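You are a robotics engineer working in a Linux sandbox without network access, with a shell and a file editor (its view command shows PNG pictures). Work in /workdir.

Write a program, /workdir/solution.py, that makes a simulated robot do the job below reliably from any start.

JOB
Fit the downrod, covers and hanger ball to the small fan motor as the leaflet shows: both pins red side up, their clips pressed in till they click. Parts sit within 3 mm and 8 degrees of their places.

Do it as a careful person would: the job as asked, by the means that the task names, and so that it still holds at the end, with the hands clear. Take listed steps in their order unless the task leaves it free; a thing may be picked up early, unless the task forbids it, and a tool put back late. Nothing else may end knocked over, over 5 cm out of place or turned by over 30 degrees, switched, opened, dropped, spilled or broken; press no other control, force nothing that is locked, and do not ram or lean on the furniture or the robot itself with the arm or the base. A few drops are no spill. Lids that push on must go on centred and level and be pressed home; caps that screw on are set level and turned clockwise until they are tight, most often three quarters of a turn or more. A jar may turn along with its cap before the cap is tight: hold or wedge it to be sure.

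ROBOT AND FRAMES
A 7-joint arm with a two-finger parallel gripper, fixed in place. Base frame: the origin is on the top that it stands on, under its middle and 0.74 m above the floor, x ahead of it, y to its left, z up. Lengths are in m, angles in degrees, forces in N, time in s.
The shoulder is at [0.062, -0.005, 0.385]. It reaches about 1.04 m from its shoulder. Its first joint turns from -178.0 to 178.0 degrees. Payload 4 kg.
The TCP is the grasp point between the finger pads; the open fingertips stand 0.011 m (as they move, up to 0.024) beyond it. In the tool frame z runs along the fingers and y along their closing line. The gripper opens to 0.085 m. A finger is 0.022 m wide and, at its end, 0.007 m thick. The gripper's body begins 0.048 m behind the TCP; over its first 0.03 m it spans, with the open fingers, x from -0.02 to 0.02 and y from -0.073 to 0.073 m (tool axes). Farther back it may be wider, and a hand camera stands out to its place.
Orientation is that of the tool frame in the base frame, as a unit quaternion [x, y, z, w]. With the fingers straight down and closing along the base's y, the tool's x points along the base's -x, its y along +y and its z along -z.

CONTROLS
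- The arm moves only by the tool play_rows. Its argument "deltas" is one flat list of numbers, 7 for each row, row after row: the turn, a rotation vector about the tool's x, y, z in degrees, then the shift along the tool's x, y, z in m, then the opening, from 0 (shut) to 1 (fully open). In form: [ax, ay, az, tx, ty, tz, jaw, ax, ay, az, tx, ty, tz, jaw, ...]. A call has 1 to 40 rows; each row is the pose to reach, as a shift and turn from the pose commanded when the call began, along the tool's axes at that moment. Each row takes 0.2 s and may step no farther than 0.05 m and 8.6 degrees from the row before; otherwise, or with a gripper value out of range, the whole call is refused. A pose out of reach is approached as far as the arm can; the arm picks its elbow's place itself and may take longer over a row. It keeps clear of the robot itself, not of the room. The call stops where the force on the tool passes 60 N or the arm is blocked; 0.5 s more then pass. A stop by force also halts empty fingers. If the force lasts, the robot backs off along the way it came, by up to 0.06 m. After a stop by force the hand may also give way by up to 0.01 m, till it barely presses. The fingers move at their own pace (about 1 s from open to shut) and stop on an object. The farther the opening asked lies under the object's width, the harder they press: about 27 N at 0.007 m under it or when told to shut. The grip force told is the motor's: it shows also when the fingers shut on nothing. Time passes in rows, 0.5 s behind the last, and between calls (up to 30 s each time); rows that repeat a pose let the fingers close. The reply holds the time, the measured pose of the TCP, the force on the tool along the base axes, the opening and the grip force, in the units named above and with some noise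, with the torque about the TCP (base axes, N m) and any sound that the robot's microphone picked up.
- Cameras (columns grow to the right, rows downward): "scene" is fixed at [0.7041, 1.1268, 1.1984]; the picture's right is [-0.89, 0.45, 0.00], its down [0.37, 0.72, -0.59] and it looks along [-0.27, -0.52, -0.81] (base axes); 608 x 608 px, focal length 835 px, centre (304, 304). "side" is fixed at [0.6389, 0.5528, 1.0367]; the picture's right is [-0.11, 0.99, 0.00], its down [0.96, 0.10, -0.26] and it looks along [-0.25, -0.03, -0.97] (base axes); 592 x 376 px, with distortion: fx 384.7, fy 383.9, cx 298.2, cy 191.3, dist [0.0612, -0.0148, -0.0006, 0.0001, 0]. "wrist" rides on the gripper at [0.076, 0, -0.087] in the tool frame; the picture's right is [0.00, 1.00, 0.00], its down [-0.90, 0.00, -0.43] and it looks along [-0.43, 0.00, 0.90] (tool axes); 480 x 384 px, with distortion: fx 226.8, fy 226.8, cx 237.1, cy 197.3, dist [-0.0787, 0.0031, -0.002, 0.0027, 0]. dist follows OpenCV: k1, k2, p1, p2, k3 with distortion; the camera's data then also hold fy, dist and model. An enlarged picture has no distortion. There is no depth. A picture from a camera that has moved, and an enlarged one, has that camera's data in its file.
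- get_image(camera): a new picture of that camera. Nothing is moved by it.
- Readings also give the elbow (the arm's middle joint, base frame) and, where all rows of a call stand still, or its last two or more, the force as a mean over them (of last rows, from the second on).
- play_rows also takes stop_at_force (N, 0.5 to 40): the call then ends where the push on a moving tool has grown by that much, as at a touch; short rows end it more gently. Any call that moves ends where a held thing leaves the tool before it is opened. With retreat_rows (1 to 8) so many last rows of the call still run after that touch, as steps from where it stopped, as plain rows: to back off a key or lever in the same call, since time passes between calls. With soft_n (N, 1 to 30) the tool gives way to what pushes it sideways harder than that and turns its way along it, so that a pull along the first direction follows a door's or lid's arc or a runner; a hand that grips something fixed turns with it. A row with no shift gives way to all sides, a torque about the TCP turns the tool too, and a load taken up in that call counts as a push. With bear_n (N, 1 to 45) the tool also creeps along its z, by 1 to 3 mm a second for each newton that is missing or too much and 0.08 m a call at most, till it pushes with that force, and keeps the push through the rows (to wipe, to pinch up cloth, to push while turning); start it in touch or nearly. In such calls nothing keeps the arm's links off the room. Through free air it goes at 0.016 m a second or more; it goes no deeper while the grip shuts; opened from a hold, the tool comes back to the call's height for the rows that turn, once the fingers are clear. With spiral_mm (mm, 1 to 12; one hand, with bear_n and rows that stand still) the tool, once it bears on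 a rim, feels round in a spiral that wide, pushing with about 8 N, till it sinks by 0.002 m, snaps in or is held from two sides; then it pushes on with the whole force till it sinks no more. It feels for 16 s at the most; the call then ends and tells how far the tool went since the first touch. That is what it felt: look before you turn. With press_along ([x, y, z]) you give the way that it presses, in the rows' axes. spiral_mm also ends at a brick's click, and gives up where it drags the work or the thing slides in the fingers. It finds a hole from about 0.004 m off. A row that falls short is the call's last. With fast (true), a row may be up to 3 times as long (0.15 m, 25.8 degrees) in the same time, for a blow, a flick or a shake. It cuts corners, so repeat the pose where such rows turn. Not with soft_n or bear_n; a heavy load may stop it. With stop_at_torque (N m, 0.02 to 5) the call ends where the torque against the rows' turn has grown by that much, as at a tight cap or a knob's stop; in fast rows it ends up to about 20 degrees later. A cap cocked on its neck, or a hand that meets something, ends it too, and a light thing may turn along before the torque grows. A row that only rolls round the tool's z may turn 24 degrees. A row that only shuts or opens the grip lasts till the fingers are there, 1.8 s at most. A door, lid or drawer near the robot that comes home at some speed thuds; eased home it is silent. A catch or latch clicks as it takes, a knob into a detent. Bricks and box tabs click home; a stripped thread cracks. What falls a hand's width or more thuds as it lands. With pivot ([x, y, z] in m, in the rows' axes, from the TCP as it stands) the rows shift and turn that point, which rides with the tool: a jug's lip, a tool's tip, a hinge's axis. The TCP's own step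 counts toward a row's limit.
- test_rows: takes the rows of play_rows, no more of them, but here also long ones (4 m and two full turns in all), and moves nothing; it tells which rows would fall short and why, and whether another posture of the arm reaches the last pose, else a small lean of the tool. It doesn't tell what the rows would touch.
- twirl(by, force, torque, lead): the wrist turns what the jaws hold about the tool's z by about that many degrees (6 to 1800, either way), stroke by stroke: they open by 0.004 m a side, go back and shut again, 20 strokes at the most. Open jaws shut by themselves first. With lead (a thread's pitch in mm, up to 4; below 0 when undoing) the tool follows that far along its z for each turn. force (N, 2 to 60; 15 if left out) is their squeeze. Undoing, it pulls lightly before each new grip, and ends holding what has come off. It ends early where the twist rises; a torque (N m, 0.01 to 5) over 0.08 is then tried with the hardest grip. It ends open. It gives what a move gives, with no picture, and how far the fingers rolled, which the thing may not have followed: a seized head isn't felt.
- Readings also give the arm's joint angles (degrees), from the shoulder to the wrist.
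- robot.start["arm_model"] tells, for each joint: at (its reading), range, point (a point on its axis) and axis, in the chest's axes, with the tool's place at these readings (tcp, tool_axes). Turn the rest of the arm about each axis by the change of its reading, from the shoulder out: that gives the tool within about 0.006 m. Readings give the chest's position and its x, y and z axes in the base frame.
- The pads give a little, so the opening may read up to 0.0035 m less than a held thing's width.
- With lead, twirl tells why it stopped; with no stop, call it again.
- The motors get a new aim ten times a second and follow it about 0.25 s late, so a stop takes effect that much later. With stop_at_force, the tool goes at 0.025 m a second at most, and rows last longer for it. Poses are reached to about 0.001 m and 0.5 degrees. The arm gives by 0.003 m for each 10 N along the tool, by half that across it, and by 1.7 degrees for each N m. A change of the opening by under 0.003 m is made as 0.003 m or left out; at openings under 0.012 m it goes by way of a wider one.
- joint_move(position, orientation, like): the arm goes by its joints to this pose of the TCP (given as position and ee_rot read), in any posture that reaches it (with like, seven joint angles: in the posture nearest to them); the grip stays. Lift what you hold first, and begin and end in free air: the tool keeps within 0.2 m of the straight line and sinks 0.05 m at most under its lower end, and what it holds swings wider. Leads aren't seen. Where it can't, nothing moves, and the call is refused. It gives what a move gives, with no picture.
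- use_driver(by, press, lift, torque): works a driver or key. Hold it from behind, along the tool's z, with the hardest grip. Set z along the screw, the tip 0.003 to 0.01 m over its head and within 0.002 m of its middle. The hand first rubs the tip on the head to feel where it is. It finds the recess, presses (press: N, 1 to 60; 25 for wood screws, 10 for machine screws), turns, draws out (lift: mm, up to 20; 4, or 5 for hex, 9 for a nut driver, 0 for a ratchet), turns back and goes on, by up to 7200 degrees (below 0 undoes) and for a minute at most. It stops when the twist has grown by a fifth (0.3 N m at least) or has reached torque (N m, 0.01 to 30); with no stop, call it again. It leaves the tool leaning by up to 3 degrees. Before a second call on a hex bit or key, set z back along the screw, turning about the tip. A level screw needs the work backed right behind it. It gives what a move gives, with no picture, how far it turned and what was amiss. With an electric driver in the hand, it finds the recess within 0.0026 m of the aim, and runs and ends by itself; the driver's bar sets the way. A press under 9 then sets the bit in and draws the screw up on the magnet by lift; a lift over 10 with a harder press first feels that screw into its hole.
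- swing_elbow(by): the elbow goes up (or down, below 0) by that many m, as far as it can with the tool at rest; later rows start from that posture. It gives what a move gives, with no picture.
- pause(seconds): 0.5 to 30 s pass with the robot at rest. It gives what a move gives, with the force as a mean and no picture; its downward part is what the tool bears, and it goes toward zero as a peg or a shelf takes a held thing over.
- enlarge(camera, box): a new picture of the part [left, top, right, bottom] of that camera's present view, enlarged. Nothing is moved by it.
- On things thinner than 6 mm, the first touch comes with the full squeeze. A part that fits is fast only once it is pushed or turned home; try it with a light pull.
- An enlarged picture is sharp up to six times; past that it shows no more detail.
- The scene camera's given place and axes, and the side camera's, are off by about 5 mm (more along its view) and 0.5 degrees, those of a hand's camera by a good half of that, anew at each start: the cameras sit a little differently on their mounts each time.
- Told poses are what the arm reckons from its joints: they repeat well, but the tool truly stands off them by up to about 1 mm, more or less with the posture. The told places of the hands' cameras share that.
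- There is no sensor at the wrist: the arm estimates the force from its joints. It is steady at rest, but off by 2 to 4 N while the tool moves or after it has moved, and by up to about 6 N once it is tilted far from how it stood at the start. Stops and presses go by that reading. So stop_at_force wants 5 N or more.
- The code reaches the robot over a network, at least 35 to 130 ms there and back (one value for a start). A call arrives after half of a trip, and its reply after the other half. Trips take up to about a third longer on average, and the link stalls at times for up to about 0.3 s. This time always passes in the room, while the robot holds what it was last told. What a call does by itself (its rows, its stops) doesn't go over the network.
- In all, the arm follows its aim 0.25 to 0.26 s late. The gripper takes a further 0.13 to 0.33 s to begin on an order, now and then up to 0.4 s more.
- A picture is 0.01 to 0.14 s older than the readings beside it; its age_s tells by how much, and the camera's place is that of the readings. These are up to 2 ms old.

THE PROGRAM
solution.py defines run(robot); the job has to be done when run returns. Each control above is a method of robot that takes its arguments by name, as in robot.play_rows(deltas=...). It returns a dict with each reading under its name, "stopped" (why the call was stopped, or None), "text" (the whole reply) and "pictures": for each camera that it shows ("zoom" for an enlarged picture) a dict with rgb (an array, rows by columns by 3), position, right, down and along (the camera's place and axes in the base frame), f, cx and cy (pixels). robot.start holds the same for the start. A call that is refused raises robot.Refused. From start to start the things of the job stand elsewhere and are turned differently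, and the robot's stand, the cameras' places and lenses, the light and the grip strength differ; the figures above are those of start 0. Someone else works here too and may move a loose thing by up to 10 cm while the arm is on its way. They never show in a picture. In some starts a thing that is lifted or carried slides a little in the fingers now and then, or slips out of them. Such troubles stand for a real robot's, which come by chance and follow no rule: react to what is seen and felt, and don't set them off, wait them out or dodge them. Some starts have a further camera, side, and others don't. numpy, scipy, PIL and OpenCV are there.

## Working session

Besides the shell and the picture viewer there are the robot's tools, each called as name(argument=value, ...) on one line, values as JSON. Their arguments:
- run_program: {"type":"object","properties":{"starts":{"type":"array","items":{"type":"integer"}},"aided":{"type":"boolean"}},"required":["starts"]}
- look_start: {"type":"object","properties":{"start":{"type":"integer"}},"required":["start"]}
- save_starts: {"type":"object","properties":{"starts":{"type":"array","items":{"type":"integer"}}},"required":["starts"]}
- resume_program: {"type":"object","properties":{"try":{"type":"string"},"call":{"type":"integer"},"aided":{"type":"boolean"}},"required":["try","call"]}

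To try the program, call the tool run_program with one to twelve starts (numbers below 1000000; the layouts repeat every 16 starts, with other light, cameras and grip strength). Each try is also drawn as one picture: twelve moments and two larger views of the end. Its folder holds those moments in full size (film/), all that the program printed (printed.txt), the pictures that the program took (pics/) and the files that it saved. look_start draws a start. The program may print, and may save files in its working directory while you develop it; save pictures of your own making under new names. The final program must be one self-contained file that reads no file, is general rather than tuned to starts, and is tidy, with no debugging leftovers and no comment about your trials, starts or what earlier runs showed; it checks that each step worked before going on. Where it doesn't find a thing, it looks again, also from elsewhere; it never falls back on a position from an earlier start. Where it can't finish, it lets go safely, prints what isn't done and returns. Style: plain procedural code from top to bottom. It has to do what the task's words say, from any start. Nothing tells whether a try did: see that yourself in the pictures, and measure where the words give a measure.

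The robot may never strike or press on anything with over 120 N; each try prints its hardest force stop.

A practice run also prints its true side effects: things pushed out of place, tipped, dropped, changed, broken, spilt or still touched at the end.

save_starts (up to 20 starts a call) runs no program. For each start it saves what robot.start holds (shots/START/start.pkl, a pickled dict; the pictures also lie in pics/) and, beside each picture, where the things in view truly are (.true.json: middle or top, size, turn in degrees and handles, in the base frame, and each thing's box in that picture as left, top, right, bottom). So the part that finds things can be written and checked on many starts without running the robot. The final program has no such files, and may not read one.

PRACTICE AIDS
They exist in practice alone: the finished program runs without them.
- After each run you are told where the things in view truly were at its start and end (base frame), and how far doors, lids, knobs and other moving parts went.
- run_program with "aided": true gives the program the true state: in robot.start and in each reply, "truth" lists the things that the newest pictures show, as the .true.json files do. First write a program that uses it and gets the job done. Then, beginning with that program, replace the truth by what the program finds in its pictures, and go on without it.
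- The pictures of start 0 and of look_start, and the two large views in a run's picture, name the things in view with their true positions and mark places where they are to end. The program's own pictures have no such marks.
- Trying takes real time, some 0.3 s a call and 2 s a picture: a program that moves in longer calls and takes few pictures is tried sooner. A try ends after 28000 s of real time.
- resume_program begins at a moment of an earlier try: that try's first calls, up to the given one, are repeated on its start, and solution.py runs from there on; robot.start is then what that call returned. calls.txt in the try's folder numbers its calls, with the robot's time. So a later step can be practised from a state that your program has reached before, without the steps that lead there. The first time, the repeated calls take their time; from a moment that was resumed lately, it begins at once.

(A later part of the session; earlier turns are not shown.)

```bash
cd /workdir; cat src/b_shapes.py src/b_shapes2.py src/f_kit.py
```

```text
# ---------------------------------------------------------------- shapes

def stroke(corners, pitch=1.0):
    """Points with tangents (rows of six) along a line through the corners."""
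    corners, rows = np.asarray(corners, float), []
    for a, b in zip(corners, corners[1:]):
        count = max(1, round(np.linalg.norm(b - a) / pitch))
        rows += [np.r_[a + (b - a) * (k + 0.5) / count, unit(b - a)] for k in range(count)]
    return np.array(rows)


def circle(radius, z, count=48):
    a = np.linspace(0, 2 * np.pi, count, endpoint=False)
    return np.c_[radius * np.cos(a), radius * np.sin(a), np.full(count, z), -np.sin(a), np.cos(a), np.zeros(count)]


def rectangle(x0, x1, y0, y1, z, pitch=1.0):
    return stroke([(x0, y0, z), (x1, y0, z), (x1, y1, z), (x0, y1, z), (x0, y0, z)], pitch)


def moved(T, rows):
    return np.c_[carry(T, rows[:, :3]), rows[:, 3:] @ T[:3, :3].T]


def both_sides(rows):
    return np.vstack([rows, moved(turn(Z, 180), rows)])


def cross_hole(wall, radius, z):
    """The rims of a hole along x through a tube about z."""
    a = np.linspace(0, 2 * np.pi, 25)
    y = radius * np.cos(a)
    return both_sides(stroke(np.c_[np.sqrt(wall ** 2 - y ** 2), y, z + radius * np.sin(a)], 9))


def box_distance(points, middle, half):
    over = np.abs(points - middle) - half
    return np.linalg.norm(np.maximum(over, 0), axis=-1) + np.minimum(over.max(axis=-1), 0)


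def turned_shape(profile, rims, flanks, marks=(), pitch=2.0):
    """A part that is round about z.

    profile: its section as (radius, z) corners, anticlockwise; rims: the corners that show as circles;
    flanks: the sides, by their first corner, that show as silhouettes; marks: further edges."""
    profile = np.asarray(profile, float)
    radius, low, high = profile[:, 0].max(), profile[:, 1].min(), profile[:, 1].max()
    section = np.zeros((int(5 * (high - low)) + 21, int(5 * radius) + 11), np.uint8)
    cv2.fillPoly(section, [np.round(5 * (profile - [0, low - 2])).astype(np.int32)], 1)
    field = (cv2.distanceTransform(1 - section, cv2.DIST_L2, 5) - cv2.distanceTransform(section, cv2.DIST_L2, 5)) / 5

    def distance(points):
        r, z = np.hypot(points[..., 0], points[..., 1]), points[..., 2]
        r_in, z_in = np.minimum(r, radius + 1.8), np.clip(z, low - 1.8, high + 1.8)
        return field[(5 * (z_in - low + 2) + 0.5).astype(int), (5 * r_in + 0.5).astype(int)] + np.hypot(r - r_in, z - z_in)

    flat = np.c_[profile, np.zeros(len(profile))]
    return dict(lines=np.vstack([circle(*profile[k], int(36 + profile[k, 0])) for k in rims] + list(marks)),
                flanks=np.vstack([stroke(flat[k:k + 2], pitch) for k in flanks]), axis=np.eye(4), plain=not marks,
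                distance=distance, solid=lambda points: distance(points) < -0.45,
                skin=np.vstack([circle(r, z, 12)[:, :3] for r, z in np.r_[profile, stroke(flat, 15)[:, :2]]]),
                bound=(np.array([0, 0, (low + high) / 2]), np.hypot(radius, (high - low) / 2)))


def block_shape(blocks, lines=np.zeros((0, 6)), pitch=7.0):
    """A part made of blocks, each (x0, x1, y0, y1, z0, z1), with the edges that show."""
    spans = np.sort(np.asarray(blocks, float).reshape(-1, 3, 2), axis=2)
    skin = []
    for span in spans:
        grid = np.stack(np.meshgrid(*[np.linspace(a, b, int((b - a) / pitch) + 2) for a, b in span]), -1).reshape(-1, 3)
        skin.append(grid[np.any((grid == span[:, 0]) | (grid == span[:, 1]), axis=1)])
    low, high = spans[:, :, 0].min(axis=0), spans[:, :, 1].max(axis=0)

    def solid(points):
        inside, (x, y, z) = np.zeros(points.shape[:-1], bool), np.moveaxis(points, -1, 0)
        for (x0, x1), (y0, y1), (z0, z1) in spans + [0.45, -0.45]:
            inside |= (x > x0) & (x < x1) & (y > y0) & (y < y1) & (z > z0) & (z < z1)
        return inside

    return dict(lines=lines, solid=solid, skin=np.vstack(skin), bound=((low + high) / 2, np.linalg.norm(high - low) / 2),
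                distance=lambda points: np.min([box_distance(points, s.mean(axis=1), np.ptp(s, axis=1) / 2) for s in spans], axis=0))


def edges_from(shape, eye):
    """Points and tangents of a shape's edges and of its silhouette as seen from the eye."""
    rows = [shape["lines"]]
    if "flanks" in shape:
        e = carry(inverse(shape["axis"]), eye)
        r, z, _, dr, dz, _ = shape["flanks"].T
        cosine = (r + dr / dz * (e[2] - z)) / max(np.hypot(e[0], e[1]), 1e-6)
        r, z, dr, dz, cosine = (v[np.abs(cosine) < 0.97] for v in (r, z, dr, dz, cosine))
        for side in (-1, 1):
            a = np.arctan2(e[1], e[0]) + side * np.arccos(cosine)
            points = np.c_[r * np.cos(a), r * np.sin(a), z]
            normals = np.c_[dz * np.cos(a), dz * np.sin(a), -dr]
            rows.append(moved(shape["axis"], np.c_[points, unit(np.cross(normals, e - points))]))
    rows = np.vstack(rows)
    return rows[:, :3], rows[:, 3:]


def fingertip(width):
    """How far the fingertips stand beyond the TCP at this opening."""
    return float(np.sqrt(57.15 ** 2 - (width / 2 - 5.7) ** 2) - 32.4)


def hand_shape(width):
    width = round(2 * width) / 2
    if ("hand", width) not in rig:
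        half, tip = width / 2, fingertip(width)
        blocks = [(-20, 20, -42, 42, -85, -48), (-39, 39, -39, 39, -190, -82), (-60, -37, -15, 15, -120, -79),
                  (62, 98, -14, 14, -116, -80), (39, 62, -8, 8, -128, -100), (39, 77, -46, 46, -180, -135)]
        for s in (-1, 1):
            blocks += [(-11, 11, s * half, s * (half + 6.6), tip - 37.5, tip),
                       (-7, 7, s * (half + 6), s * (half + 13.3), tip - 44, tip - 5.5),
                       (-13, 13, s * (half + 2), s * (half + 31), tip - 56, tip - 43)]
            for k in (0.2, 0.5, 0.8):
                inner, outer, z = np.array([half + 4, half + 33, tip - 54]) * (1 - k) + k * np.array([7, 57 + 0.4 * half, -66])
                blocks += [(-19.5, 19.5, s * inner, s * (inner + 20), z - 9, z + 5), (-11, 11, s * inner, s * outer, z - 9, z + 5)]
        shape = block_shape(blocks, pitch=9.0)
        tips = [stroke([(-x, half + y, tip - z), (x, half + y, tip - z)], 2) for x, y, z in ((11, 6.6, 0), (7, 13.3, 5.5))]
        rig["hand", width] = dict(shape, skin=np.vstack([shape["skin"], both_sides(np.vstack(tips))[:, :3]]))
    return rig["hand", width]


def fingers_shape(width):
    """The edges of the fingers that the wrist camera sees."""
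    half, tip, lines = width / 2 + 0.1, fingertip(width), []
    for s in (-1, 1):
        inner, outer = s * (half + 1.6), s * (half + 6.65)
        lines += [stroke([(x, y, tip - 36.5), (x, y, tip - 4)]) for x, y in ((11, inner), (11, outer), (-11, s * half))]
        lines += [stroke([(x, inner, z), (x, outer, z)], 0.3)[2:-2] for x, z in ((11, tip - 37.45), (10.1, tip - 0.9))]
        lines.append(stroke([(6.8, s * (half + 13.7), tip - 30), (6.8, s * (half + 13.7), tip - 12)]))
        lines.append(stroke([(6.8, s * (half + 8), tip - 5.65), (6.8, s * (half + 10.5), tip - 5.65)], 0.3))
    return dict(hand_shape(width), lines=np.vstack(lines))


def motor_shape():
    return turned_shape(
        [(0, 9), (90, 9), (105, 30), (105, 52), (98, 66), (80, 76), (50, 81), (28, 82), (28, 84), (16, 84),
         (16, 123), (13.7, 123), (11.2, 120), (11.2, 91), (0, 91)], rims=(8, 10, 11, 12), flanks=(9,), pitch=1.2,
        marks=[both_sides(rectangle(16.5, 26.5, -1.5, 1.5, 84.2, 0.5)), cross_hole(16, 3.35, LOWER_HOLE)])


def board_shape():
    lines = np.vstack([rectangle(-360, 360, -190, 130, z, 7) for z in (0, BOARD_TOP)])
    return block_shape([(-360, 360, -190, 130, 0, BOARD_TOP)], lines, pitch=50)


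def holders_shape():
    """The rod's holder, the clips' blocks and the two pin rests, in the kit frame."""
    x, y = ROD_HOLDER
    blocks = [(x - a, x + a, y - b, y + b, BOARD_TOP, 33) for a, b in ((19, 7), (17, 12), (12, 17), (7, 19))]
    blocks += [(x - 12, x + 12, y - 12, y + 12, BOARD_TOP, 24) for x, y in CLIP_BLOCKS]
    for y in (-42, -124):
        blocks += [(159, 171, y - 9, y + 9, BOARD_TOP, 25), (191, 199, y - 4, y + 4, BOARD_TOP, 17)]
    return block_shape(blocks, pitch=20)


def rod_shape():
    line = [stroke([(10.75, y, 24), (10.75, y, 128)], 2.5) for y in (-0.8, 0.8)]
    return turned_shape([(8.4, 0), (10.65, 0), (10.65, 151.6), (10.4, 152), (8.4, 152)], rims=(1, 3, 4), flanks=(1,),
                        marks=[both_sides(np.vstack(line)), cross_hole(10.65, 3.35, 16), cross_hole(10.65, 3.35, 136)])


def cover_shape():
    return turned_shape([(41, 0), (43.2, 0), (41.2, 8), (40.2, 18), (39.2, 35), (37.2, 52), (32.7, 62), (18, 62), (18, 79.5),
                         (13.55, 88), (11.6, 88), (11.6, 62), (14, 58), (30, 58), (35, 35)],
                        rims=(1, 6, 9, 10), flanks=(1, 2, 3, 4, 5, 7, 8))


def ring_shape():
    return turned_shape([(20.5, 0), (29, 0), (29, 10), (20.5, 10), (18.7, 8), (18.7, 2)],
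                        rims=(0, 1, 2, 3, 4, 5), flanks=(1,), pitch=1.0)


def canopy_shape():
    return turned_shape([(19, 0), (27.05, 0), (27.05, 13), (39.5, 20), (51, 30), (56.4, 41), (60.15, 52), (58.7, 52), (53, 41),
                         (47, 31.5), (37, 22.5), (26, 15), (24, 3), (19, 2)], rims=(1, 6, 13), flanks=(1, 2, 3, 4, 5))


def ball_shape():
    return turned_shape([(11.2, 0), (16.7, 0), (21, 8), (23.1, 18.8), (16, 18.8), (16, 50.2), (15, 51.2), (6.9, 51.2),
                         (6.9, 48), (11.2, 48)], rims=(3, 6, 7), flanks=(1, 2, 4), pitch=1.2,
                        marks=[both_sides(rectangle(8.1, 14.3, -1.6, 1.6, 51.4, 0.5)), cross_hole(16, 3.3, BALL_HOLE)])


def pin_shape():
    """Origin where the shank leaves the head; the shank runs along -x and the red face looks along z."""
    shank = turned_shape([(0, -PIN_LENGTH), (1.3, -PIN_LENGTH), (3, -39.4), (3, 0), (0, 0)], rims=(1,), flanks=(1, 2), pitch=0.8)
    axis, a = turn(Y, 90), np.linspace(0, 2 * np.pi, 25)
    hole = stroke(np.c_[1.62 * np.cos(a) - PIN_HOLE, 1.62 * np.sin(a), np.sqrt(9 - (1.62 * np.sin(a)) ** 2)], 9)
    head = block_shape([(0, 11, -6, 6, -7, 7)], pitch=6)
    corners = np.array([(x, y, z) for x in (0.27, 10.7) for y in (-5.75, 5.75) for z in (-6.75, 6.75)])
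    edges = [stroke([corners[i], corners[i + k]], 0.8)[1:-1] for k in (1, 2, 4) for i in range(8) if not i & k]
    lines = [moved(axis, shank["lines"][::3]), hole, moved(turn(X, 180), hole), *edges,
             rectangle(0.78, 10.2, -5.25, 5.25, 7.1, 0.6)]
    return dict(lines=np.vstack(lines), flanks=shank["flanks"], axis=axis, bound=(np.array([-16.0, 0, 0]), 29.0),
                solid=lambda points: head["solid"](points) | shank["solid"](points @ axis[:3, :3]),
                distance=lambda points: np.minimum(head["distance"](points), shank["distance"](points @ axis[:3, :3])),
                skin=np.vstack([head["skin"], carry(axis, shank["skin"][::3])]))


def clip_shape():
    """Origin at the tip of the straight leg; the loop stands along z and bulges along y."""
    course = [(0, 0), (0, 24.3), (-1.2, 27.5), (-3, 30.2), (-3.4, 33.8), (-2.8, 37.5), (0, 39.8), (3.6, 40.6), (6.9, 39.5),
              (9.4, 37), (9.8, 34), (8.8, 29.3), (6.9, 24), (1.8, 14.4), (2.2, 12.8), (4.5, 10), (4.2, 6.5), (7.2, 0)]
    wire = stroke([(0, y, z) for y, z in course], 0.6)
    return dict(block_shape([(-0.7, 0.7, -4, 10.5, 0, 41.3)], wire), wire=True, solid=lambda points: points[..., 0] > np.inf)


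SHAPES = dict(motor=motor_shape(), board=board_shape(), holders=holders_shape(), rod=rod_shape(), cover=cover_shape(),
              ring=ring_shape(), canopy=canopy_shape(), ball=ball_shape(), pin=pin_shape(), clip=clip_shape())
STAND = block_shape([(-85, 140, -140, 240, 0, 115), (-90, -5, 135, 220, 100, 1200)], pitch=500)   # the robot's plate and pole

# Colours, points that have them, and the way that these must face to be seen, if any.
PAINT = dict(
    rod=[("white", circle(5, z, 4)[:, :3], None) for z in (50, 120)], cover=[("white", circle(26, 45, 10)[:, :3], None)],
    ring=[("brass", circle(24, 6, 10)[:, :3], None)], canopy=[("white", circle(44, 26, 10)[:, :3], None)],
    ball=[("black", circle(14, 25, 10)[:, :3], None), ("red", np.array([(x, 0, 51.4) for x in (-12, -10, 10, 12)]), Z)], clip=[],
    pin=[("grey", np.outer(range(-32, -2, 6), X), None), ("other", carry(shift(-20, 0, 0) @ turn(Y, 90), circle(11, 0, 10)[:, :3]), None)] + [
        ("grey" if roll else "red", carry(turn(X, roll), circle(2, 6.5, 4)[:, :3] + 5.5 * X), turn(X, roll)[:3, 2])
        for roll in (0, 90, 180, 270)])
# ---------------------------------------------------------------- finding the kit

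def kit_from_colour(views):
    """The pose at which the green board, with the motor standing on it, best matches the views."""
    pitch, axis = 6.0, np.arange(-1250.0, 1251.0, 6.0)
    x, y = np.meshgrid(axis, axis)
    layers = []
    for height in (BOARD_TOP, 45.0):
        green = np.zeros(x.shape, np.float32)
        for view in views:
            pixels = project(view, np.dstack([x, y, np.full(x.shape, height)]))
            r, g, b = np.moveaxis(sample(view["rgb"], pixels).astype(np.float32) + 3, -1, 0)
            green += np.where((g > 1.12 * r) & (g > 1.18 * b), 1.0, -0.3) * in_picture(view, pixels) * (r + g + b > 15)
        layers.append(np.clip(green, -0.3, 1))
    u, v = np.meshgrid(*[np.arange(-75, 76) * pitch] * 2)
    motor = cv2.filter2D(layers[1], -1, -2 * (np.hypot(u, v) < 98).astype(np.float32))
    best = (-np.inf, None)
    for yaw in range(0, 360, 3):
        outside = SHAPES["board"]["distance"](carry(turn(Z, -yaw), np.dstack([u, v, np.full(u.shape, BOARD_TOP)])))
        pattern = np.where(outside <= 0, np.hypot(u, v) > 150, -1.5 * (outside < 40)).astype(np.float32)
        _, score, _, (column, row) = cv2.minMaxLoc(cv2.filter2D(layers[0], -1, pattern) + motor)
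        if score > best[0]:
            best = score, shift(axis[column], axis[row], 0) @ turn(Z, yaw)
    return best[1]


def place_kit(T):
    for name in ("motor", "board", "holders"):
        things[name] = estimate(T, [4, 4, 0.3, 0.03, 0.03, 0.5], SHAPES[name])


def outward(point):
    """The azimuth that points away from the robot."""
    return heading(point - rig["arm"]["points"][0])


def over(x, y):
    """Brings the wrist camera high over a point of the kit frame, with the fingers out of the way."""
    point = carry(kit(), [x, y, BOARD_TOP])
    look_from(point - 115 * turn(Z, outward(point))[:3, 0], outward(point), -10, 460)
    return point


def find_kit():
    """Finds the board and the motor on it; where the guess is not borne out, looks from further places."""
    views = [snapshot("scene"), snapshot("wrist")]
    for azimuth in (0, 50, -50, 100, -100):
        place_kit(kit_from_colour(views))
        board = doubt(things["board"], [30, 30, 0.3, 0.03, 0.03, 4])
        try:
            over(0, -30)
            views.append(snapshot("wrist"))
            found = fit([(views[-1], board)], [board, rig["lens"]["wrist"]], 40, [things["motor"]])[0, 0]
            if found > 0.5:
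                return place_kit(board["T"])
        except Trouble:
            pass
        things.clear()
        travel(turn(Z, azimuth) @ shift(480, 0, 420) @ hand_turn(0, -20))
        views.append(snapshot("wrist"))
    raise Trouble("the kit was not found")


def calibrate():
    """Measures how both cameras really sit, on the coupling and on the fingers."""
    motor, board, lens = things["motor"], things["board"], rig["lens"]
    coupling, pairs = carry(kit(), [0, 0, 105]), []
    set_jaws(50)
    for azimuth in (-80, 0, 80):
        T = shift(coupling + [0, 0, 80]) @ hand_turn(outward(coupling) + azimuth)
        glide(T) if pairs else travel(T)
        pairs.append((close_up("wrist", coupling, 90), motor))
    unknowns = [motor, lens["wrist"]] + [view["drift"] for view, _ in pairs]
    fit(pairs, unknowns, 15)
    for opening in (50, 14):
        set_jaws(opening)
        view = close_up("wrist", carry(rig["tool"], [6, 0, 0]), max(45, opening + 25))
        pairs.append((view, estimate(np.eye(4), [1] * 6, fingers_shape(view["width"]), held=True)))
    found = fit(pairs, unknowns, 2)
    if found[:, 0].min() < 0.6:
        raise Trouble("the motor's coupling was not recognised")
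    place_kit(motor["T"])
    set_jaws(FULL_OPENING)


def calibrate_scene_camera():
    """Measures how the scene camera really stands, on the board and the coupling."""
    lens, motor = rig["lens"]["scene"], things["motor"]
    pairs = [(snapshot("scene"), things["board"])]
    fit(pairs, [lens], 30, [motor])
    pairs.append((close_up("scene", carry(kit(), [0, 0, 105]), 90), motor))
    fit(pairs, [lens], 8, [motor])
    rely_on(lens, [0.7, 0.7, 1.5, 0.02, 0.02, 0.1])
```

```bash
cd /workdir; cat src/c_vision.py; cat t/trace.py t/full.py t/resume.py build.sh
```

```text
# ---------------------------------------------------------------- fitting outlines to pictures

def doubt(body, spread, axes=np.eye(4)):
    """Takes the body's pose as known but for this spread along and about the axes, which are given in its own frame."""
    R, p = axes[:3, :3], axes[:3, 3]
    motions = np.block([[R, np.radians(np.cross(p, R.T)).T], [np.zeros((3, 3)), R]]) * spread
    body.update(prior=body["T"].copy(), trust=inverse(motions @ motions.T))
    if body["shape"] and body["shape"].get("plain"):
        body["trust"][5, 5] += 100   # nothing shows how it is turned about its axis
    return body


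def estimate(T, spread, shape=None, held=False):
    """A pose that fitting may improve. That of a held thing is given in the tool frame."""
    return doubt(dict(T=T.copy(), shape=shape, held=held), spread)


def rely_on(body, slack):
    """Takes the last fit as what is known of the pose from now on, with some slack."""
    body.update(prior=body["T"].copy(), trust=inverse(body["scatter"] + np.diag(np.square(slack))))


def camera_pose(picture):
    T = shift(1000 * np.asarray(picture["position"]))
    axes = np.column_stack([picture["right"], picture["down"], picture["along"]])
    T[:3, :3] = Rotation.from_matrix(axes).as_matrix()
    return T


def make_view(picture, camera):
    """An undistorted picture with all that is needed to project into it."""
    f, cx, cy = picture["f"], picture["cx"] - 0.5, picture["cy"] - 0.5
    rgb = np.ascontiguousarray(picture["rgb"], np.uint8)
    if picture.get("dist") is not None:
        lens = np.array([[f, 0, cx], [0, picture.get("fy", f), cy], [0, 0, 1]])
        rgb = cv2.undistort(rgb, lens, np.asarray(picture["dist"], float), None,
                            np.array([[f, 0, cx], [0, f, cy], [0, 0, 1]]))
    soft = cv2.GaussianBlur(np.sqrt(rgb.astype(np.float32) + 8), (0, 0), 0.8)
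    gx, gy = (cv2.Scharr(soft, -1, i, 1 - i) / 32 for i in (1, 0))
    told = camera_pose(picture)
    return dict(camera=camera, rgb=rgb, gx=gx, gy=gy, f=f, centre=np.array([cx, cy]), told=told,
                grain=max(0.03, 2.5 * float(np.percentile(np.linalg.norm(gx, axis=2), 40))),
                lens=rig["lens"][camera], drift=estimate(rig["drift"], [0.7] * 3 + [0.1] * 3), links=links(rig["joints"], 14),
                tool=told @ inverse(rig["mount"]) if camera == "wrist" else rig["tool"].copy(), width=rig["width"])


def true_tool(view):
    """Where the tool stood; the drift is what the arm's own reckoning is off by."""
    return view["tool"] @ view["drift"]["T"]


def eye_pose(view):
    return (true_tool(view) @ rig["mount"] if view["camera"] == "wrist" else view["told"]) @ view["lens"]["T"]


def project(view, points):
    local = carry(inverse(eye_pose(view)), points)
    return view["f"] * local[..., :2] / np.maximum(local[..., 2:], 1.0) + view["centre"]


def on_plane(view, pixels, height):
    """Where the rays through these pixels meet a level plane."""
    eye = eye_pose(view)
    flat = (np.asarray(pixels, float) - view["centre"]) / view["f"]
    rays = flat @ eye[:3, :2].T + eye[:3, 2]
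    return eye[:3, 3] + rays * (height - eye[2, 3]) / np.minimum(rays[..., 2:], -1e-3)


def in_picture(view, pixels, border=2):
    rows, columns = view["rgb"].shape[:2]
    return np.all((pixels >= border) & (pixels <= np.array([columns, rows]) - 1 - border), axis=-1)


def sample(image, pixels):
    """Bilinear samples at a two-dimensional array of pixels."""
    return cv2.remap(image, pixels.astype(np.float32), None, cv2.INTER_LINEAR)


def placed(body, view):
    return true_tool(view) @ body["T"] if body["held"] else body["T"]


def hidden(points, eye, shape, T):
    """Which points a shape standing at T hides from the eye."""
    back = inverse(T)
    points = carry(back, points)
    sight = carry(back, eye) - points
    rays = unit(sight)
    middle, radius = shape["bound"]
    nearest = np.sum((middle - points) * rays, axis=1)
    half = np.sqrt(np.maximum(radius ** 2 + nearest ** 2 - np.sum((middle - points) ** 2, axis=1), 0))
    first, last = np.maximum(nearest - half, 0.5), np.minimum(nearest + half, np.linalg.norm(sight, axis=1) - 25)
    meets = np.flatnonzero((half > 0) & (last > first))
    steps = first[meets, None] + (last - first)[meets, None] * np.linspace(0, 1, 70) ** 1.3
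    covered = np.zeros(len(points), bool)
    covered[meets] = shape["solid"](points[meets, None] + steps[..., None] * rays[meets, None]).any(axis=1)
    return covered


def in_sight(view, points, bodies):
    """The indices of the points that lie in the picture and that neither the robot nor these bodies hide."""
    eye = eye_pose(view)[:3, 3]
    seen = np.flatnonzero(in_picture(view, project(view, points)))
    if view["camera"] == "scene":
        off_ray = np.cross(unit(points[seen] - eye)[:, None], view["links"] - eye)
        nearer = np.linalg.norm(view["links"] - eye, axis=1) < np.linalg.norm(points[seen] - eye, axis=1)[:, None]
        seen = seen[~np.any(nearer & (np.linalg.norm(off_ray, axis=2) < 50), axis=1)]
        seen = seen[~hidden(points[seen], eye, STAND, np.eye(4))]
    for shape, pose in [(b["shape"], placed(b, view)) for b in bodies] + [(hand_shape(view["width"]), true_tool(view))]:
        seen = seen[~hidden(points[seen], eye, shape, pose)]
    return seen


def outline(view, body, others=()):
    """Points and tangents, in the body's frame, of the edges that the view should show."""
    T = placed(body, view)
    points, tangents = edges_from(body["shape"], carry(inverse(T), eye_pose(view)[:3, 3]))
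    seen = in_sight(view, carry(T, points), [body] + [other for other in others if other is not body])
    return points[seen], tangents[seen]


def pixels_and_normals(view, body, points, tangents):
    T = placed(body, view)
    pixels = project(view, carry(T, points))
    along = unit(project(view, carry(T, points + 0.1 * tangents)) - pixels)
    return pixels, along[:, ::-1] * [1, -1]


def pixels_per_mm(view, body):
    return view["f"] / np.linalg.norm(carry(placed(body, view), body["shape"]["bound"][0]) - eye_pose(view)[:3, 3])


def sides(view, body):
    """How many pixels beside the outline its edges lie: a wire has two."""
    half = WIRE / 2 * pixels_per_mm(view, body)
    return (-half, half) if "wire" in body["shape"] else (0.0,)


def edge_strength(view, pixels, normals, offsets):
    """Contrast across the outline, at these offsets along each normal, in units of the picture's grain."""
    total = 0
    for aside in (-1.2, 0, 1.2):
        spots = (pixels + aside * normals[:, ::-1] * [-1, 1])[:, None] + offsets[:, None] * normals[:, None]
        total = total + sample(view["gx"], spots) * normals[:, :1, None] + sample(view["gy"], spots) * normals[:, 1:, None]
    return np.linalg.norm(total, axis=2) / (3 * view["grain"])


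def nearest_edges(view, body, pixels, normals, reach):
    """For each outline point the offset of the likeliest edge within reach, and how clear it is (0 to 1)."""
    offsets, halves = np.arange(-np.ceil(reach) - 1, np.ceil(reach) + 2), sides(view, body)
    strength = np.prod([edge_strength(view, pixels, normals, offsets + h) for h in halves], axis=0) ** (1 / len(halves))
    before, here, after = strength[:, :-2], strength[:, 1:-1], strength[:, 2:]
    clear = np.where((here >= before) & (here > after), here ** 2 / (here ** 2 + 2.5), 0)
    best = np.argmax(clear * here ** 0.3 * np.exp(-(offsets[1:-1] / reach) ** 2), axis=1)
    a, b, c, clear = (v[np.arange(len(best)), best] for v in (before, here, after, clear))
    return offsets[1:-1][best] + np.clip((c - a) / np.maximum(4 * b - 2 * a - 2 * c, 1e-6), -0.5, 0.5), clear


def support(view, body, others=(), reach=1.6):
    """The share of the body's outline in sight that lies on edges of the picture, and the share that is in sight."""
    points, tangents = outline(view, body, others)
    if len(points) < 12:
        return 0.0, 0.0
    offsets, clear = nearest_edges(view, body, *pixels_and_normals(view, body, points, tangents), reach)
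    return float(np.mean(clear * (np.abs(offsets) <= reach))), min(1.0, len(points) / len(body["shape"]["lines"]))


def edge_maps(view):
    """For twelve directions, how clearly an edge crosses each near every pixel."""
    if "maps" not in view:
        xx, xy, yy = (np.sum(view[a] * view[b], axis=2) for a, b in (("gx", "gx"), ("gx", "gy"), ("gy", "gy")))
        energy = xx + yy
        sharp = energy / (energy + 0.6 * cv2.dilate(energy, np.ones((3, 3))) + 5 * view["grain"] ** 2) / (energy + 1e-9)
        view["maps"] = []
        for a in np.arange(12) * np.pi / 12:
            c, s = float(np.cos(a)), float(np.sin(a))
            along = c * c * xx + 2 * c * s * xy + s * s * yy
            response = 1.6 * sharp * along * (along / (energy + 1e-9)) ** 4
            view["maps"].append(cv2.GaussianBlur(cv2.dilate(response, np.ones((2, 2))), (0, 0), 1.0))
    return view["maps"]


def colour_maps(view):
    """How well every pixel matches each of the parts' colours."""
    if "colours" not in view:
        r, g, b = np.moveaxis(cv2.GaussianBlur(view["rgb"].astype(np.float32) + 4, (0, 0), 0.8), -1, 0)

        def between(value, none, full):
            return np.clip((value - none) / (full - none), 0, 1)

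        grey = between(g / b, 1.48, 1.34) * between(r / g, 0.8, 0.9) * between(r / g, 1.25, 1.15)
        black = between(g, 150, 105) * between(g - r, 12, 6) * between(r - b, 40, 25)
        view["colours"] = dict(grey=grey, other=1 - grey, white=grey * between(g, 60, 110), black=black,
                               red=between(r / g, 1.25, 1.7) * between(g / b, 2.0, 1.6),
                               brass=between(g / b, 1.6, 2.1) * between(r / g, 0.95, 1.05))
    return view["colours"]


def patches(part, T, eye):
    """The colours and points by which a part standing at T is known from the eye."""
    sight = unit(carry(inverse(T), eye))
    return [(colour, carry(T, points)) for colour, points, facing in PAINT[part] if facing is None or sight @ facing > 0.3]


def slide(maps, pixels, reach):
    """The mean of each map at its pixel, for every shift of the pixels by up to reach."""
    side = 2 * reach + 1
    total = np.zeros((side, side), np.float32)
    for image, (u, v) in zip(maps, (np.floor(pixels + 1).astype(int) - reach).tolist()):
        window = image[max(v, 0):max(v + side, 0), max(u, 0):max(u + side, 0)]
        if window.size:
            total[max(-v, 0):max(-v, 0) + window.shape[0], max(-u, 0):max(-u, 0) + window.shape[1]] += window
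    return total / max(len(pixels), 1)


def shift_scores(view, pixels, normals, reach):
    """How well an outline lies on the edges when shifted by each step up to reach pixels."""
    directions = np.round(np.arctan2(normals[:, 1], normals[:, 0]) / np.pi * 12).astype(int) % 12
    return slide([edge_maps(view)[k] for k in directions], pixels, reach)


def best_shift(view, body, pixels, normals, reach):
    reach = int(np.ceil(reach))
    score = sum(shift_scores(view, pixels + half * normals, normals, reach) for half in sides(view, body))
    steps = np.arange(-reach, reach + 1) / reach
    row, column = np.unravel_index(np.argmax(score * (1 - 0.1 * (steps ** 2 + steps[:, None] ** 2))), score.shape)
    return np.array([column - reach, row - reach], float)


def solve(matches, unknowns, tolerance):
    """Moves the unknown poses so that the matched outline points fall on their edges."""
    where = {id(u): slice(6 * i, 6 * i + 6) for i, u in enumerate(unknowns)}
    for _ in range(3):
        errors = [inverse(u["prior"]) @ u["T"] for u in unknowns]
        H = block_diag(*[u["trust"] for u in unknowns])
        g = H @ np.concatenate([np.r_[E[:3, 3], turn_vector(E)] for E in errors])
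        for view, body, points, normals, targets, clear in matches:
            T = inverse(eye_pose(view)) @ placed(body, view)
            local = carry(T, points)
            flat = local[:, :2] / local[:, 2:]
            miss = np.sum((view["f"] * flat + view["centre"] - targets) * normals, axis=1)
            pull = view["f"] / local[:, 2:] * np.c_[normals, -np.sum(flat * normals, axis=1)]
            J = np.zeros((len(points), len(g)))
            to_tool = inverse(true_tool(view)) @ eye_pose(view)
            drifts = int(body["held"]) - int(view["camera"] == "wrist")
            for u, way, at in ((body, pull @ T[:3, :3], points), (view["lens"], -pull, local),
                               (view["drift"], drifts * pull @ to_tool[:3, :3].T, carry(to_tool, local))):
                if id(u) in where:
                    J[:, where[id(u)]] = np.c_[way, np.radians(np.cross(at, way))]
            noise = 0.3 ** 2 + (0.1 * pixels_per_mm(view, body)) ** 2
            weight = clear / (1 + (miss / tolerance) ** 2) ** 2 * 16 / (len(points) + 40) / noise
            H += J.T @ (J * weight[:, None])
            g += J.T @ (miss * weight)
        scatter = inverse(H)
        step = -scatter @ g
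        for u in unknowns:
            part = where[id(u)]
            u.update(T=u["T"] @ shift(step[part][:3]) @ turn(step[part][3:]), scatter=scatter[part, part])


def fit(pairs, unknowns, search=0.0, others=(), reaches=(9, 6, 4, 2.5, 2)):
    """Fits the unknowns to pairs of a view and a body, after a coarse search over so many mm.

    Returns each pair's support and share in sight."""
    for step, reach in enumerate(([None] if search else []) + list(reaches)):
        if step % 2 == 0 or search and step == 1:
            outlines = [(view, body, *outline(view, body, others)) for view, body in pairs]
        matches = []
        for view, body, points, tangents in outlines:
            if len(points) >= 12:
                pixels, normals = pixels_and_normals(view, body, points, tangents)
                if reach is None:
                    jump, clear = best_shift(view, body, pixels, normals, search * pixels_per_mm(view, body)), 0.5
                else:
                    offsets, clear = nearest_edges(view, body, pixels, normals, reach)
                    jump = offsets[:, None] * normals
                matches.append((view, body, points, normals, pixels + jump, clear))
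        solve(matches, unknowns, 0.7 * (reach or 1e3))
    return np.array([support(view, body, others) for view, body in pairs])




# ======== development tracing
import pickle, time, traceback
np.set_printoptions(precision=1, suppress=True, linewidth=200)
_log = [None]; _n = [0]; _t0 = time.time()
def log(*a):
    if _log[0] is None: _log[0] = open('log.txt', 'a', buffering=1)
    print(*a, file=_log[0])
def pose_text(T):
    return '%s %s' % (np.round(T[:3, 3], 1), np.round(Rotation.from_matrix(T[:3, :3]).as_euler('ZYX', degrees=True), 1))
def in_kit(T):
    return inverse(kit()) @ T if 'motor' in things else T
class Traced:
    def __init__(s, robot): s.r = robot; s.start = robot.start; s.Refused = robot.Refused; s.n = 0
    def __getattr__(s, name):
        def call(**k):
            extra = {a: b for a, b in k.items() if a not in ('deltas', 'position', 'orientation', 'like')}
            try: r = getattr(s.r, name)(**k)
            except s.Refused as e:
                log('  REFUSED', name, e, np.round(k.get('like', 0))); raise
            s.n += 1
            if 'position' in r:
                T = shift(1000 * np.array(r['position'])); T[:3, :3] = Rotation.from_quat(r['ee_rot']).as_matrix()
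                known = ('stopped', 'text', 't', 'position', 'ee_rot', 'force', 'wrist_torque', 'width', 'grasp_force', 'joint angles', 'elbow', "joints allow a turn about the tool's z of", 'chest position', 'chest axes', 'truth', 'pictures')
                log(' #%d' % s.n, name[:5], extra or '', 't', r['t'], pose_text(in_kit(T)), 'F', in_kit(np.eye(4))[:3, :3] @ r['force'], 'w', round(r['width'] * 1000, 1), ('STOP ' + r['stopped'][11:50]) if r['stopped'] else '', {a: b for a, b in r.items() if a not in known and a != 'mean force' and not a.startswith('stopped')} or '', np.round(r['joint angles']).astype(int) if name == 'joint_move' else '')
            else: log(' #%d' % s.n, name, k.get('camera', r['text'][:200]))
            if 'truth' in r: rig['truth'] = r['truth']
            return r
        return call
_make_view = make_view
def make_view(picture, camera):
    v = _make_view(picture, camera); _n[0] += 1; v['id'] = _n[0]
    with open('view%03d.pkl' % _n[0], 'wb') as f:
        pickle.dump(dict(picture={k: (cv2.imencode('.png', np.asarray(x).astype(np.uint8))[1] if k == 'rgb' else x) for k, x in picture.items()}, camera=camera, joints=rig['joints'], arm=rig['arm'], tool=rig['tool'], width=rig['width'], mount=rig['mount'], drift=rig['drift'], call=getattr(rig['robot'], 'n', 0),
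                         lens={k: l['T'] for k, l in rig['lens'].items()}, things={k: (t['T'], t['held']) for k, t in things.items()}, truth=rig.get('truth')), f)
    log('   view', _n[0], camera)
    return v

def checkpoint(label):
    n = rig['robot'].n
    state = dict(rig={k: v for k, v in rig.items() if k != 'robot' and not isinstance(k, tuple)}, things={k: {a: b for a, b in t.items() if a != 'shape'} for k, t in things.items()}, n=n, view=_n[0])
    pickle.dump(state, open('state%03d.pkl' % n, 'wb')); log('==== checkpoint', label, 'call', n)
def restore(robot, run, n):
    state = pickle.load(open('/workdir/runs/%s/state%03d.pkl' % (run, n), 'rb'))
    rig.clear(); things.clear(); rig.update(state['rig'], robot=Traced(robot)); rig['robot'].n = state['n']; _n[0] = state['view']
    for k, t in state['things'].items(): things[k] = dict(t, shape=SHAPES[k.split()[-1]])
    log('restored', run, n, 'off by', np.array(robot.start['position']) * 1000 - rig['tool'][:3, 3] if 'position' in robot.start else '')

def _wrap(name, after):
    f = globals()[name]
    def g(*a, **k):
        t = time.process_time(); before = {n: th['T'] for n, th in things.items()}
        r = f(*a, **k); after(r, before, time.process_time() - t, *a, **k); return r
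    globals()[name] = g
_last = {}
_wrap('fit', lambda r, b, t, *a, **k: _last.update(found=r.round(2).tolist()))
_wrap('best_fit', lambda r, b, t, *a, **k: _last.update(q=np.round(r, 2).tolist(), all=_last.get('all', []) + [round(r[0], 2)]))
_wrap('tint', lambda r, b, t, *a, **k: _last.update(tints=_last.get('tints', []) + [round(r, 2)]))
def _obs(r, before, t, point, size, free, fixed=()):
    log('OBSERVE', 'ok' if r else 'BAD', free, list(fixed), _last['q'], _last['found'][:2], 'drift', pose_text(rig['drift'])); _last.clear()
    for n in free:
        m = ''
        if n in SEATS and SEATS[n][0] in things and misfit(n)[1] < 40: m = 'misfit %s' % np.round(misfit(n), 1)
        log('     ', n, 'change', pose_text(inverse(before[n]) @ things[n]['T']), 'now', pose_text(in_kit(pose_of(n))), m)
_wrap('observe', _obs)
def _rec(r, before, t, name, T):
    q = np.array(_last['all'][-len(_last['tints']):]) * (0.4 + 0.6 * np.array(_last['tints'])); k = np.argmax(q)
    log('RECOGNISE', name, r, 'q %.2f' % q[k], 'tint', _last['tints'][k], pose_text(in_kit(things[name]['T'] if r else T)), np.round(100 * q).astype(int) if len(q) > 1 else ''); _last.clear()
_wrap('recognise', _rec)
def _plan(r, before, t, name, goals, relay=True):
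    log('PLAN', name, 'cpu %.0f' % t, None if r is None else (pose_text(r[0]['T']), 'cost %.0f' % r[0]['cost'], 'place ' + pose_text(in_kit(r[2])) if r[2] is not None else 'direct'))
_wrap('plan_taking', _plan)
_wrap('calibrate', lambda *a: log('CALIBRATE', _last['found'], pose_text(rig['lens']['wrist']['T'])))
_wrap('calibrate_scene_camera', lambda *a: log('SCENE', _last['found'], pose_text(rig['lens']['scene']['T'])))
_wrap('survey', lambda *a: checkpoint('survey'))
def _done(r, b, t, name):
    log('DONE', name, np.round(misfit(name), 1), pose_text(in_kit(pose_of(name)))); rig['done'] = rig.get('done', []) + [name]; checkpoint(name)
_wrap('fit_part', _done)
def _announce(name):
    f = globals()[name]
    def g(*a, **k):
        log('>>', name, *[x for x in a if isinstance(x, (str, float, int))]); return f(*a, **k)
    globals()[name] = g
for _f in ('pick', 'lift', 'lay_down', 'bring_in', 'slide_home', 'click_home', 'let_go', 'free_hand', 'find_hole', 'press_down', 'roll_upright', 'stand_tall', 'search'): _announce(_f)
def _trouble(self, *a): log('TROUBLE', *a); Exception.__init__(self, *a)
Trouble.__init__ = _trouble
_run = run
def run(robot):
    try: _run(Traced(robot))
    except Exception:
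        log(traceback.format_exc()); print(traceback.format_exc()[-400:])
    log('END real', int(time.time() - _t0))
def run(robot):
    restore(robot, *open('/workdir/resume.txt').read().split()[:1], int(open('/workdir/resume.txt').read().split()[1]))
    try:
        for name in SEATS:
            if name not in rig.get('done', []): fit_part(name)
    except Exception:
        log(traceback.format_exc()); print(traceback.format_exc()[-400:])
#!/bin/bash
# build.sh [test.py]: concatenates src into solution.py (with dev tracing and a test's run() if given); always refreshes core.py
cd /workdir; cat src/*.py > core.py
if [ -n "$1" ]; then cat core.py t/trace.py $1 > solution.py; else cp core.py solution.py; fi
python3 -m py_compile solution.py
```

```bash
cd /workdir; for s in 112 113 114 115 117 119 120 122 124 125 126 127; do echo "== $s"; grep -E "TROUBLE|^DONE|END" runs/016_start$s/log.txt | cut -c1-70 | uniq -c | tr '\n' ';' | sed 's/  */ /g' | cut -c1-900; echo; done; cat lg.py
```

```text
== 112
 1 DONE rod [-0.1 0.6 0.1] [ 0. -0.6 90.9] [-0. -0.1 -0. ]; 1 DONE lower pin [-0.2 0.4 1. ] [ 15.8 -0.1 106.6] [0.6 0.6 0.6]; 1 DONE lower clip [0. 0.4 1.3] [-20.2 -0.2 96.2] [-1.1 0.2 -0.6]; 8 TROUBLE the arm found no clear way; 1 TROUBLE the cover could not be fitted; 1 END real 1385;

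== 113
 1 DONE rod [-0.1 0.6 0.4] [ 0.5 -0.4 90.9] [-0.4 -0.1 0. ]; 1 DONE lower pin [-0.6 1.2 1.7] [ 15.4 0.1 105.8] [-0.7 -0.7 1.3]; 1 TROUBLE the lower clip did not click; 1 TROUBLE there is no way to take the lower clip; 1 END real 2075;

== 114
 1 DONE rod [-1.1 0.4 0.2] [-0. -0.4 89.9] [-0.2 0.1 -0. ]; 1 DONE lower pin [0.1 0.4 0.6] [ 16. -0.1 106.6] [-0.2 0.1 -0. ]; 1 DONE lower clip [-0.9 1.4 1.3] [-18.7 1.6 95.9] [-0.7 0.4 -1.2]; 1 DONE cover [0.3 1. 0.8] [ 0.1 0.6 81.1] [-0.3 0. 0.2]; 1 DONE ring [0.1 0.2 0.6] [ -0.6 0.9 142.9] [-0.3 -0.4 0.1]; 1 DONE canopy [0.7 0.6 0.5] [ -1.4 0.1 153.8] [-0.3 -0.2 0.7]; 1 DONE ball [-0.5 0.2 0.7] [ 0.2 0.3 193.4] [ 1.6 -0.2 0.1]; 1 TROUBLE the upper pin slipped out of the fingers; 1 TROUBLE the upper pin is not seen where it was; 1 TROUBLE not found: upper pin; 1 END real 2744;

== 115
 8 TROUBLE the rod is not seen in the fingers; 1 TROUBLE the rod could not be fitted; 1 END real 488;

== 117
 1 DONE rod [-1. 0.1 0.2] [-0. -0. 90.] [-0. -0. 0.1]; 1 TROUBLE there is no way to take the lower pin; 1 END real 1535;

== 119
 1 DONE rod [-0.1 0.5 0.3] [-0.4 0.2 90.9] [-0.3 0. -0. ]; 1 DONE lower pin [-0.2 0.8 1.6] [ 15.8 0.3 106.3] [-0.1 0.3 -1.6]; 1 DONE lower clip [-0.1 0.3 3.5] [-20.2 -0.1 95.9] [3.5 0.1 0.3]; 1 DONE cover [0.1 0.9 0.7] [-0.8 1.2 81.9] [-1.9 0. 0.1]; 1 DONE ring [0.1 0.9 0.5] [ 0.8 -0.8 143.7] [-1.9 0.3 0.1]; 1 DONE canopy [0.5 1.1 0.3] [ 0.7 -0.9 154.4] [-1.7 -0.4 -0.1]; 1 DONE ball [0.4 0.7 0.3] [ -0.1 1.2 195. ] [-2.2 0.1 0.1]; 1 DONE upper pin [-0.2 0.8 1.2] [ 15.2 0.4 226.1] [-2.4 0.2 -1.1]; 1 DONE upper clip [-0.1 2.4 5.6] [-20.7 3.2 216.2] [-1.7 -1.2 5.7]; 1 END real 3062;

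== 120
 1 DONE rod [-0. 0.2 0.1] [ 0.1 -0.2 91. ] [-0.1 0. 0. ]; 1 TROUBLE the fingers did not close on the lower pin; 1 TROUBLE there is no way to take the lower pin; 1 END real 838;

== 122
 1 DONE rod [-0.1 0.6 0.1] [-0.3 -0.5 90.9] [-0. -0. 0.]; 1 DONE lower pin [-0.3 0.4 1.2] [ 15.7 -0.2 106.6] [0.3 0.2 1.2]; 1 DONE lower clip [-0. 0.2 0.6] [-20.3 -0. 96.5] [-0.6 -0.1 -0.1]; 1 DONE cover [-0.3 0.5 0.3] [-1.2 -0.2 81.3] [ 1.3 0. -0. ]; 1 DONE ring [0.1 0.7 0.2] [ 0.1 0.7 143.8] [ 1.1 -0.1 0.2]; 1 TROUBLE the canopy is not seen where it was; 1 DONE canopy [0.8 0.4 0.5] [ -1. 0.7 154.4] [ 1.7 -0.5 0.5]; 1 DONE ball [-0.1 1.6 0.6] [ 0.4 1.4 194.6] [-0.3 -0.2 0.1]; 1 DONE upper pin [0.1 0.4 3.4] [ 16. 1.5 226.2] [-0.8 -0.3 3.5]; 1 DONE upper clip [0.3 0.5 5.5] [-20.7 1.8 216.5] [-5.6 -1.7 1.3]; 1 END real 3141;

== 124
 1 DONE rod [0.2 0.6 0.3] [ 0.3 -0.5 91.2] [ 0.3 -0. 0.1]; 1 DONE lower pin [-0.2 1.6 2.6] [ 15.8 0.1 105.4] [-1.2 -1.9 1.4]; 1 DONE lower clip [-7.1 0.6 1.7] [-19.1 0.9 89.3] [0.5 0.5 1.5]; 1 TROUBLE the cover is not seen in the fingers; 1 DONE cover [0.1 1.8 1.5] [ 0.6 -1.5 82.2] [ 0.8 -1.3 -0.9]; 1 DONE ring [-0.1 0.9 2.2] [ 0.5 -0.8 143.6] [ 0.7 0.3 -0.2]; 1 DONE canopy [0.4 0.6 0.2] [ 0.8 -0.5 154.5] [0.9 0.2 0.2]; 1 DONE ball [0.4 0.8 0.3] [ -0.7 -0.7 195.5] [-1.6 -0. 0.1]; 1 DONE upper pin [0. 0.9 2.1] [ 14.2 -1.4 227.1] [-2.8 -0.1 -1.4]; 1 TROUBLE the upper clip slipped out of the fingers; 1 DONE upper clip [0.2 1.1 4.1] [-20.3 0.6 217.1] [-5.3 0.8 1.7]; 1 END real 3684;

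== 125
 1 DONE rod [-0.2 0.6 0.1] [ 0. -0.6 90.8] [ 0.1 -0.1 0. ]; 1 DONE lower pin [-0.5 0.5 0.6] [ 15.5 -0.3 106.5] [ 0.5 0.3 -0.2]; 1 DONE lower clip [0.5 0.7 3.9] [-20.1 -0.4 97. ] [-0.2 -1.4 -3.7]; 1 TROUBLE the cover is not seen where it was; 1 DONE cover [0.1 1.1 0.3] [ 0.3 0.3 81.7] [-0.4 0. 0.1]; 1 DONE ring [0.1 0.7 0.4] [ 1.1 1. 143.6] [-0.1 -0.2 0.3]; 1 DONE canopy [0.8 0.2 0.5] [ 0.1 1.2 154.2] [-0.5 -0.4 0.6]; 1 DONE ball [-0.1 1.6 0.6] [ 0.6 0.6 194.4] [ 0.9 -0.2 0.1]; 1 DONE upper pin [-0.1 0.7 0.6] [ 16.5 0.8 226.4] [ 0.5 -0.4 -0.2]; 1 DONE upper clip [-0.4 0.4 5. ] [-20.9 -0.6 215.8] [-1.3 1.1 3.1]; 1 END real 2973;

== 126
 1 DONE rod [-0.3 0.7 0.1] [-0.6 0.3 90.7] [0. 0. 0.1]; 1 DONE lower pin [-0.2 0.5 2.3] [ 15.8 -0.1 106.5] [ 2. 0.8 -0.9]; 1 TROUBLE the lower clip did not click; 1 TROUBLE there is no way to take the lower clip; 1 END real 2482;

== 127
 1 TROUBLE not found: upper pin; 1 END real 753;

# lg.py run pattern before after [nth]: compact log excerpt
import sys,re
L=[l.rstrip() for l in open(f'runs/{sys.argv[1]}/log.txt')]
out=[]
for l in L:
    if re.match(r' #\d+ (enlarge|get_image|pause)',l): continue
    if l.startswith('   view'):
        if out and out[-1].startswith('v'): out[-1]+=' '+l.split()[1]
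        else: out.append('v'+l.split()[1])
        continue
    l=re.sub(r"\{'stop_at_force': (\d+)\}",r'S\1',l); l=re.sub(r'\s+',' ',l).replace('[ ','[').replace(' ]',']').replace('play_ ','').replace('. ',' ').replace('.]',']')
    out.append(l.strip())
hits=[i for i,l in enumerate(out) if re.search(sys.argv[2],l)]
i=hits[int(sys.argv[5]) if len(sys.argv)>5 else 0]
print('\n'.join(l[:190] for l in out[max(0,i-int(sys.argv[3])):i+int(sys.argv[4])+1]))
```

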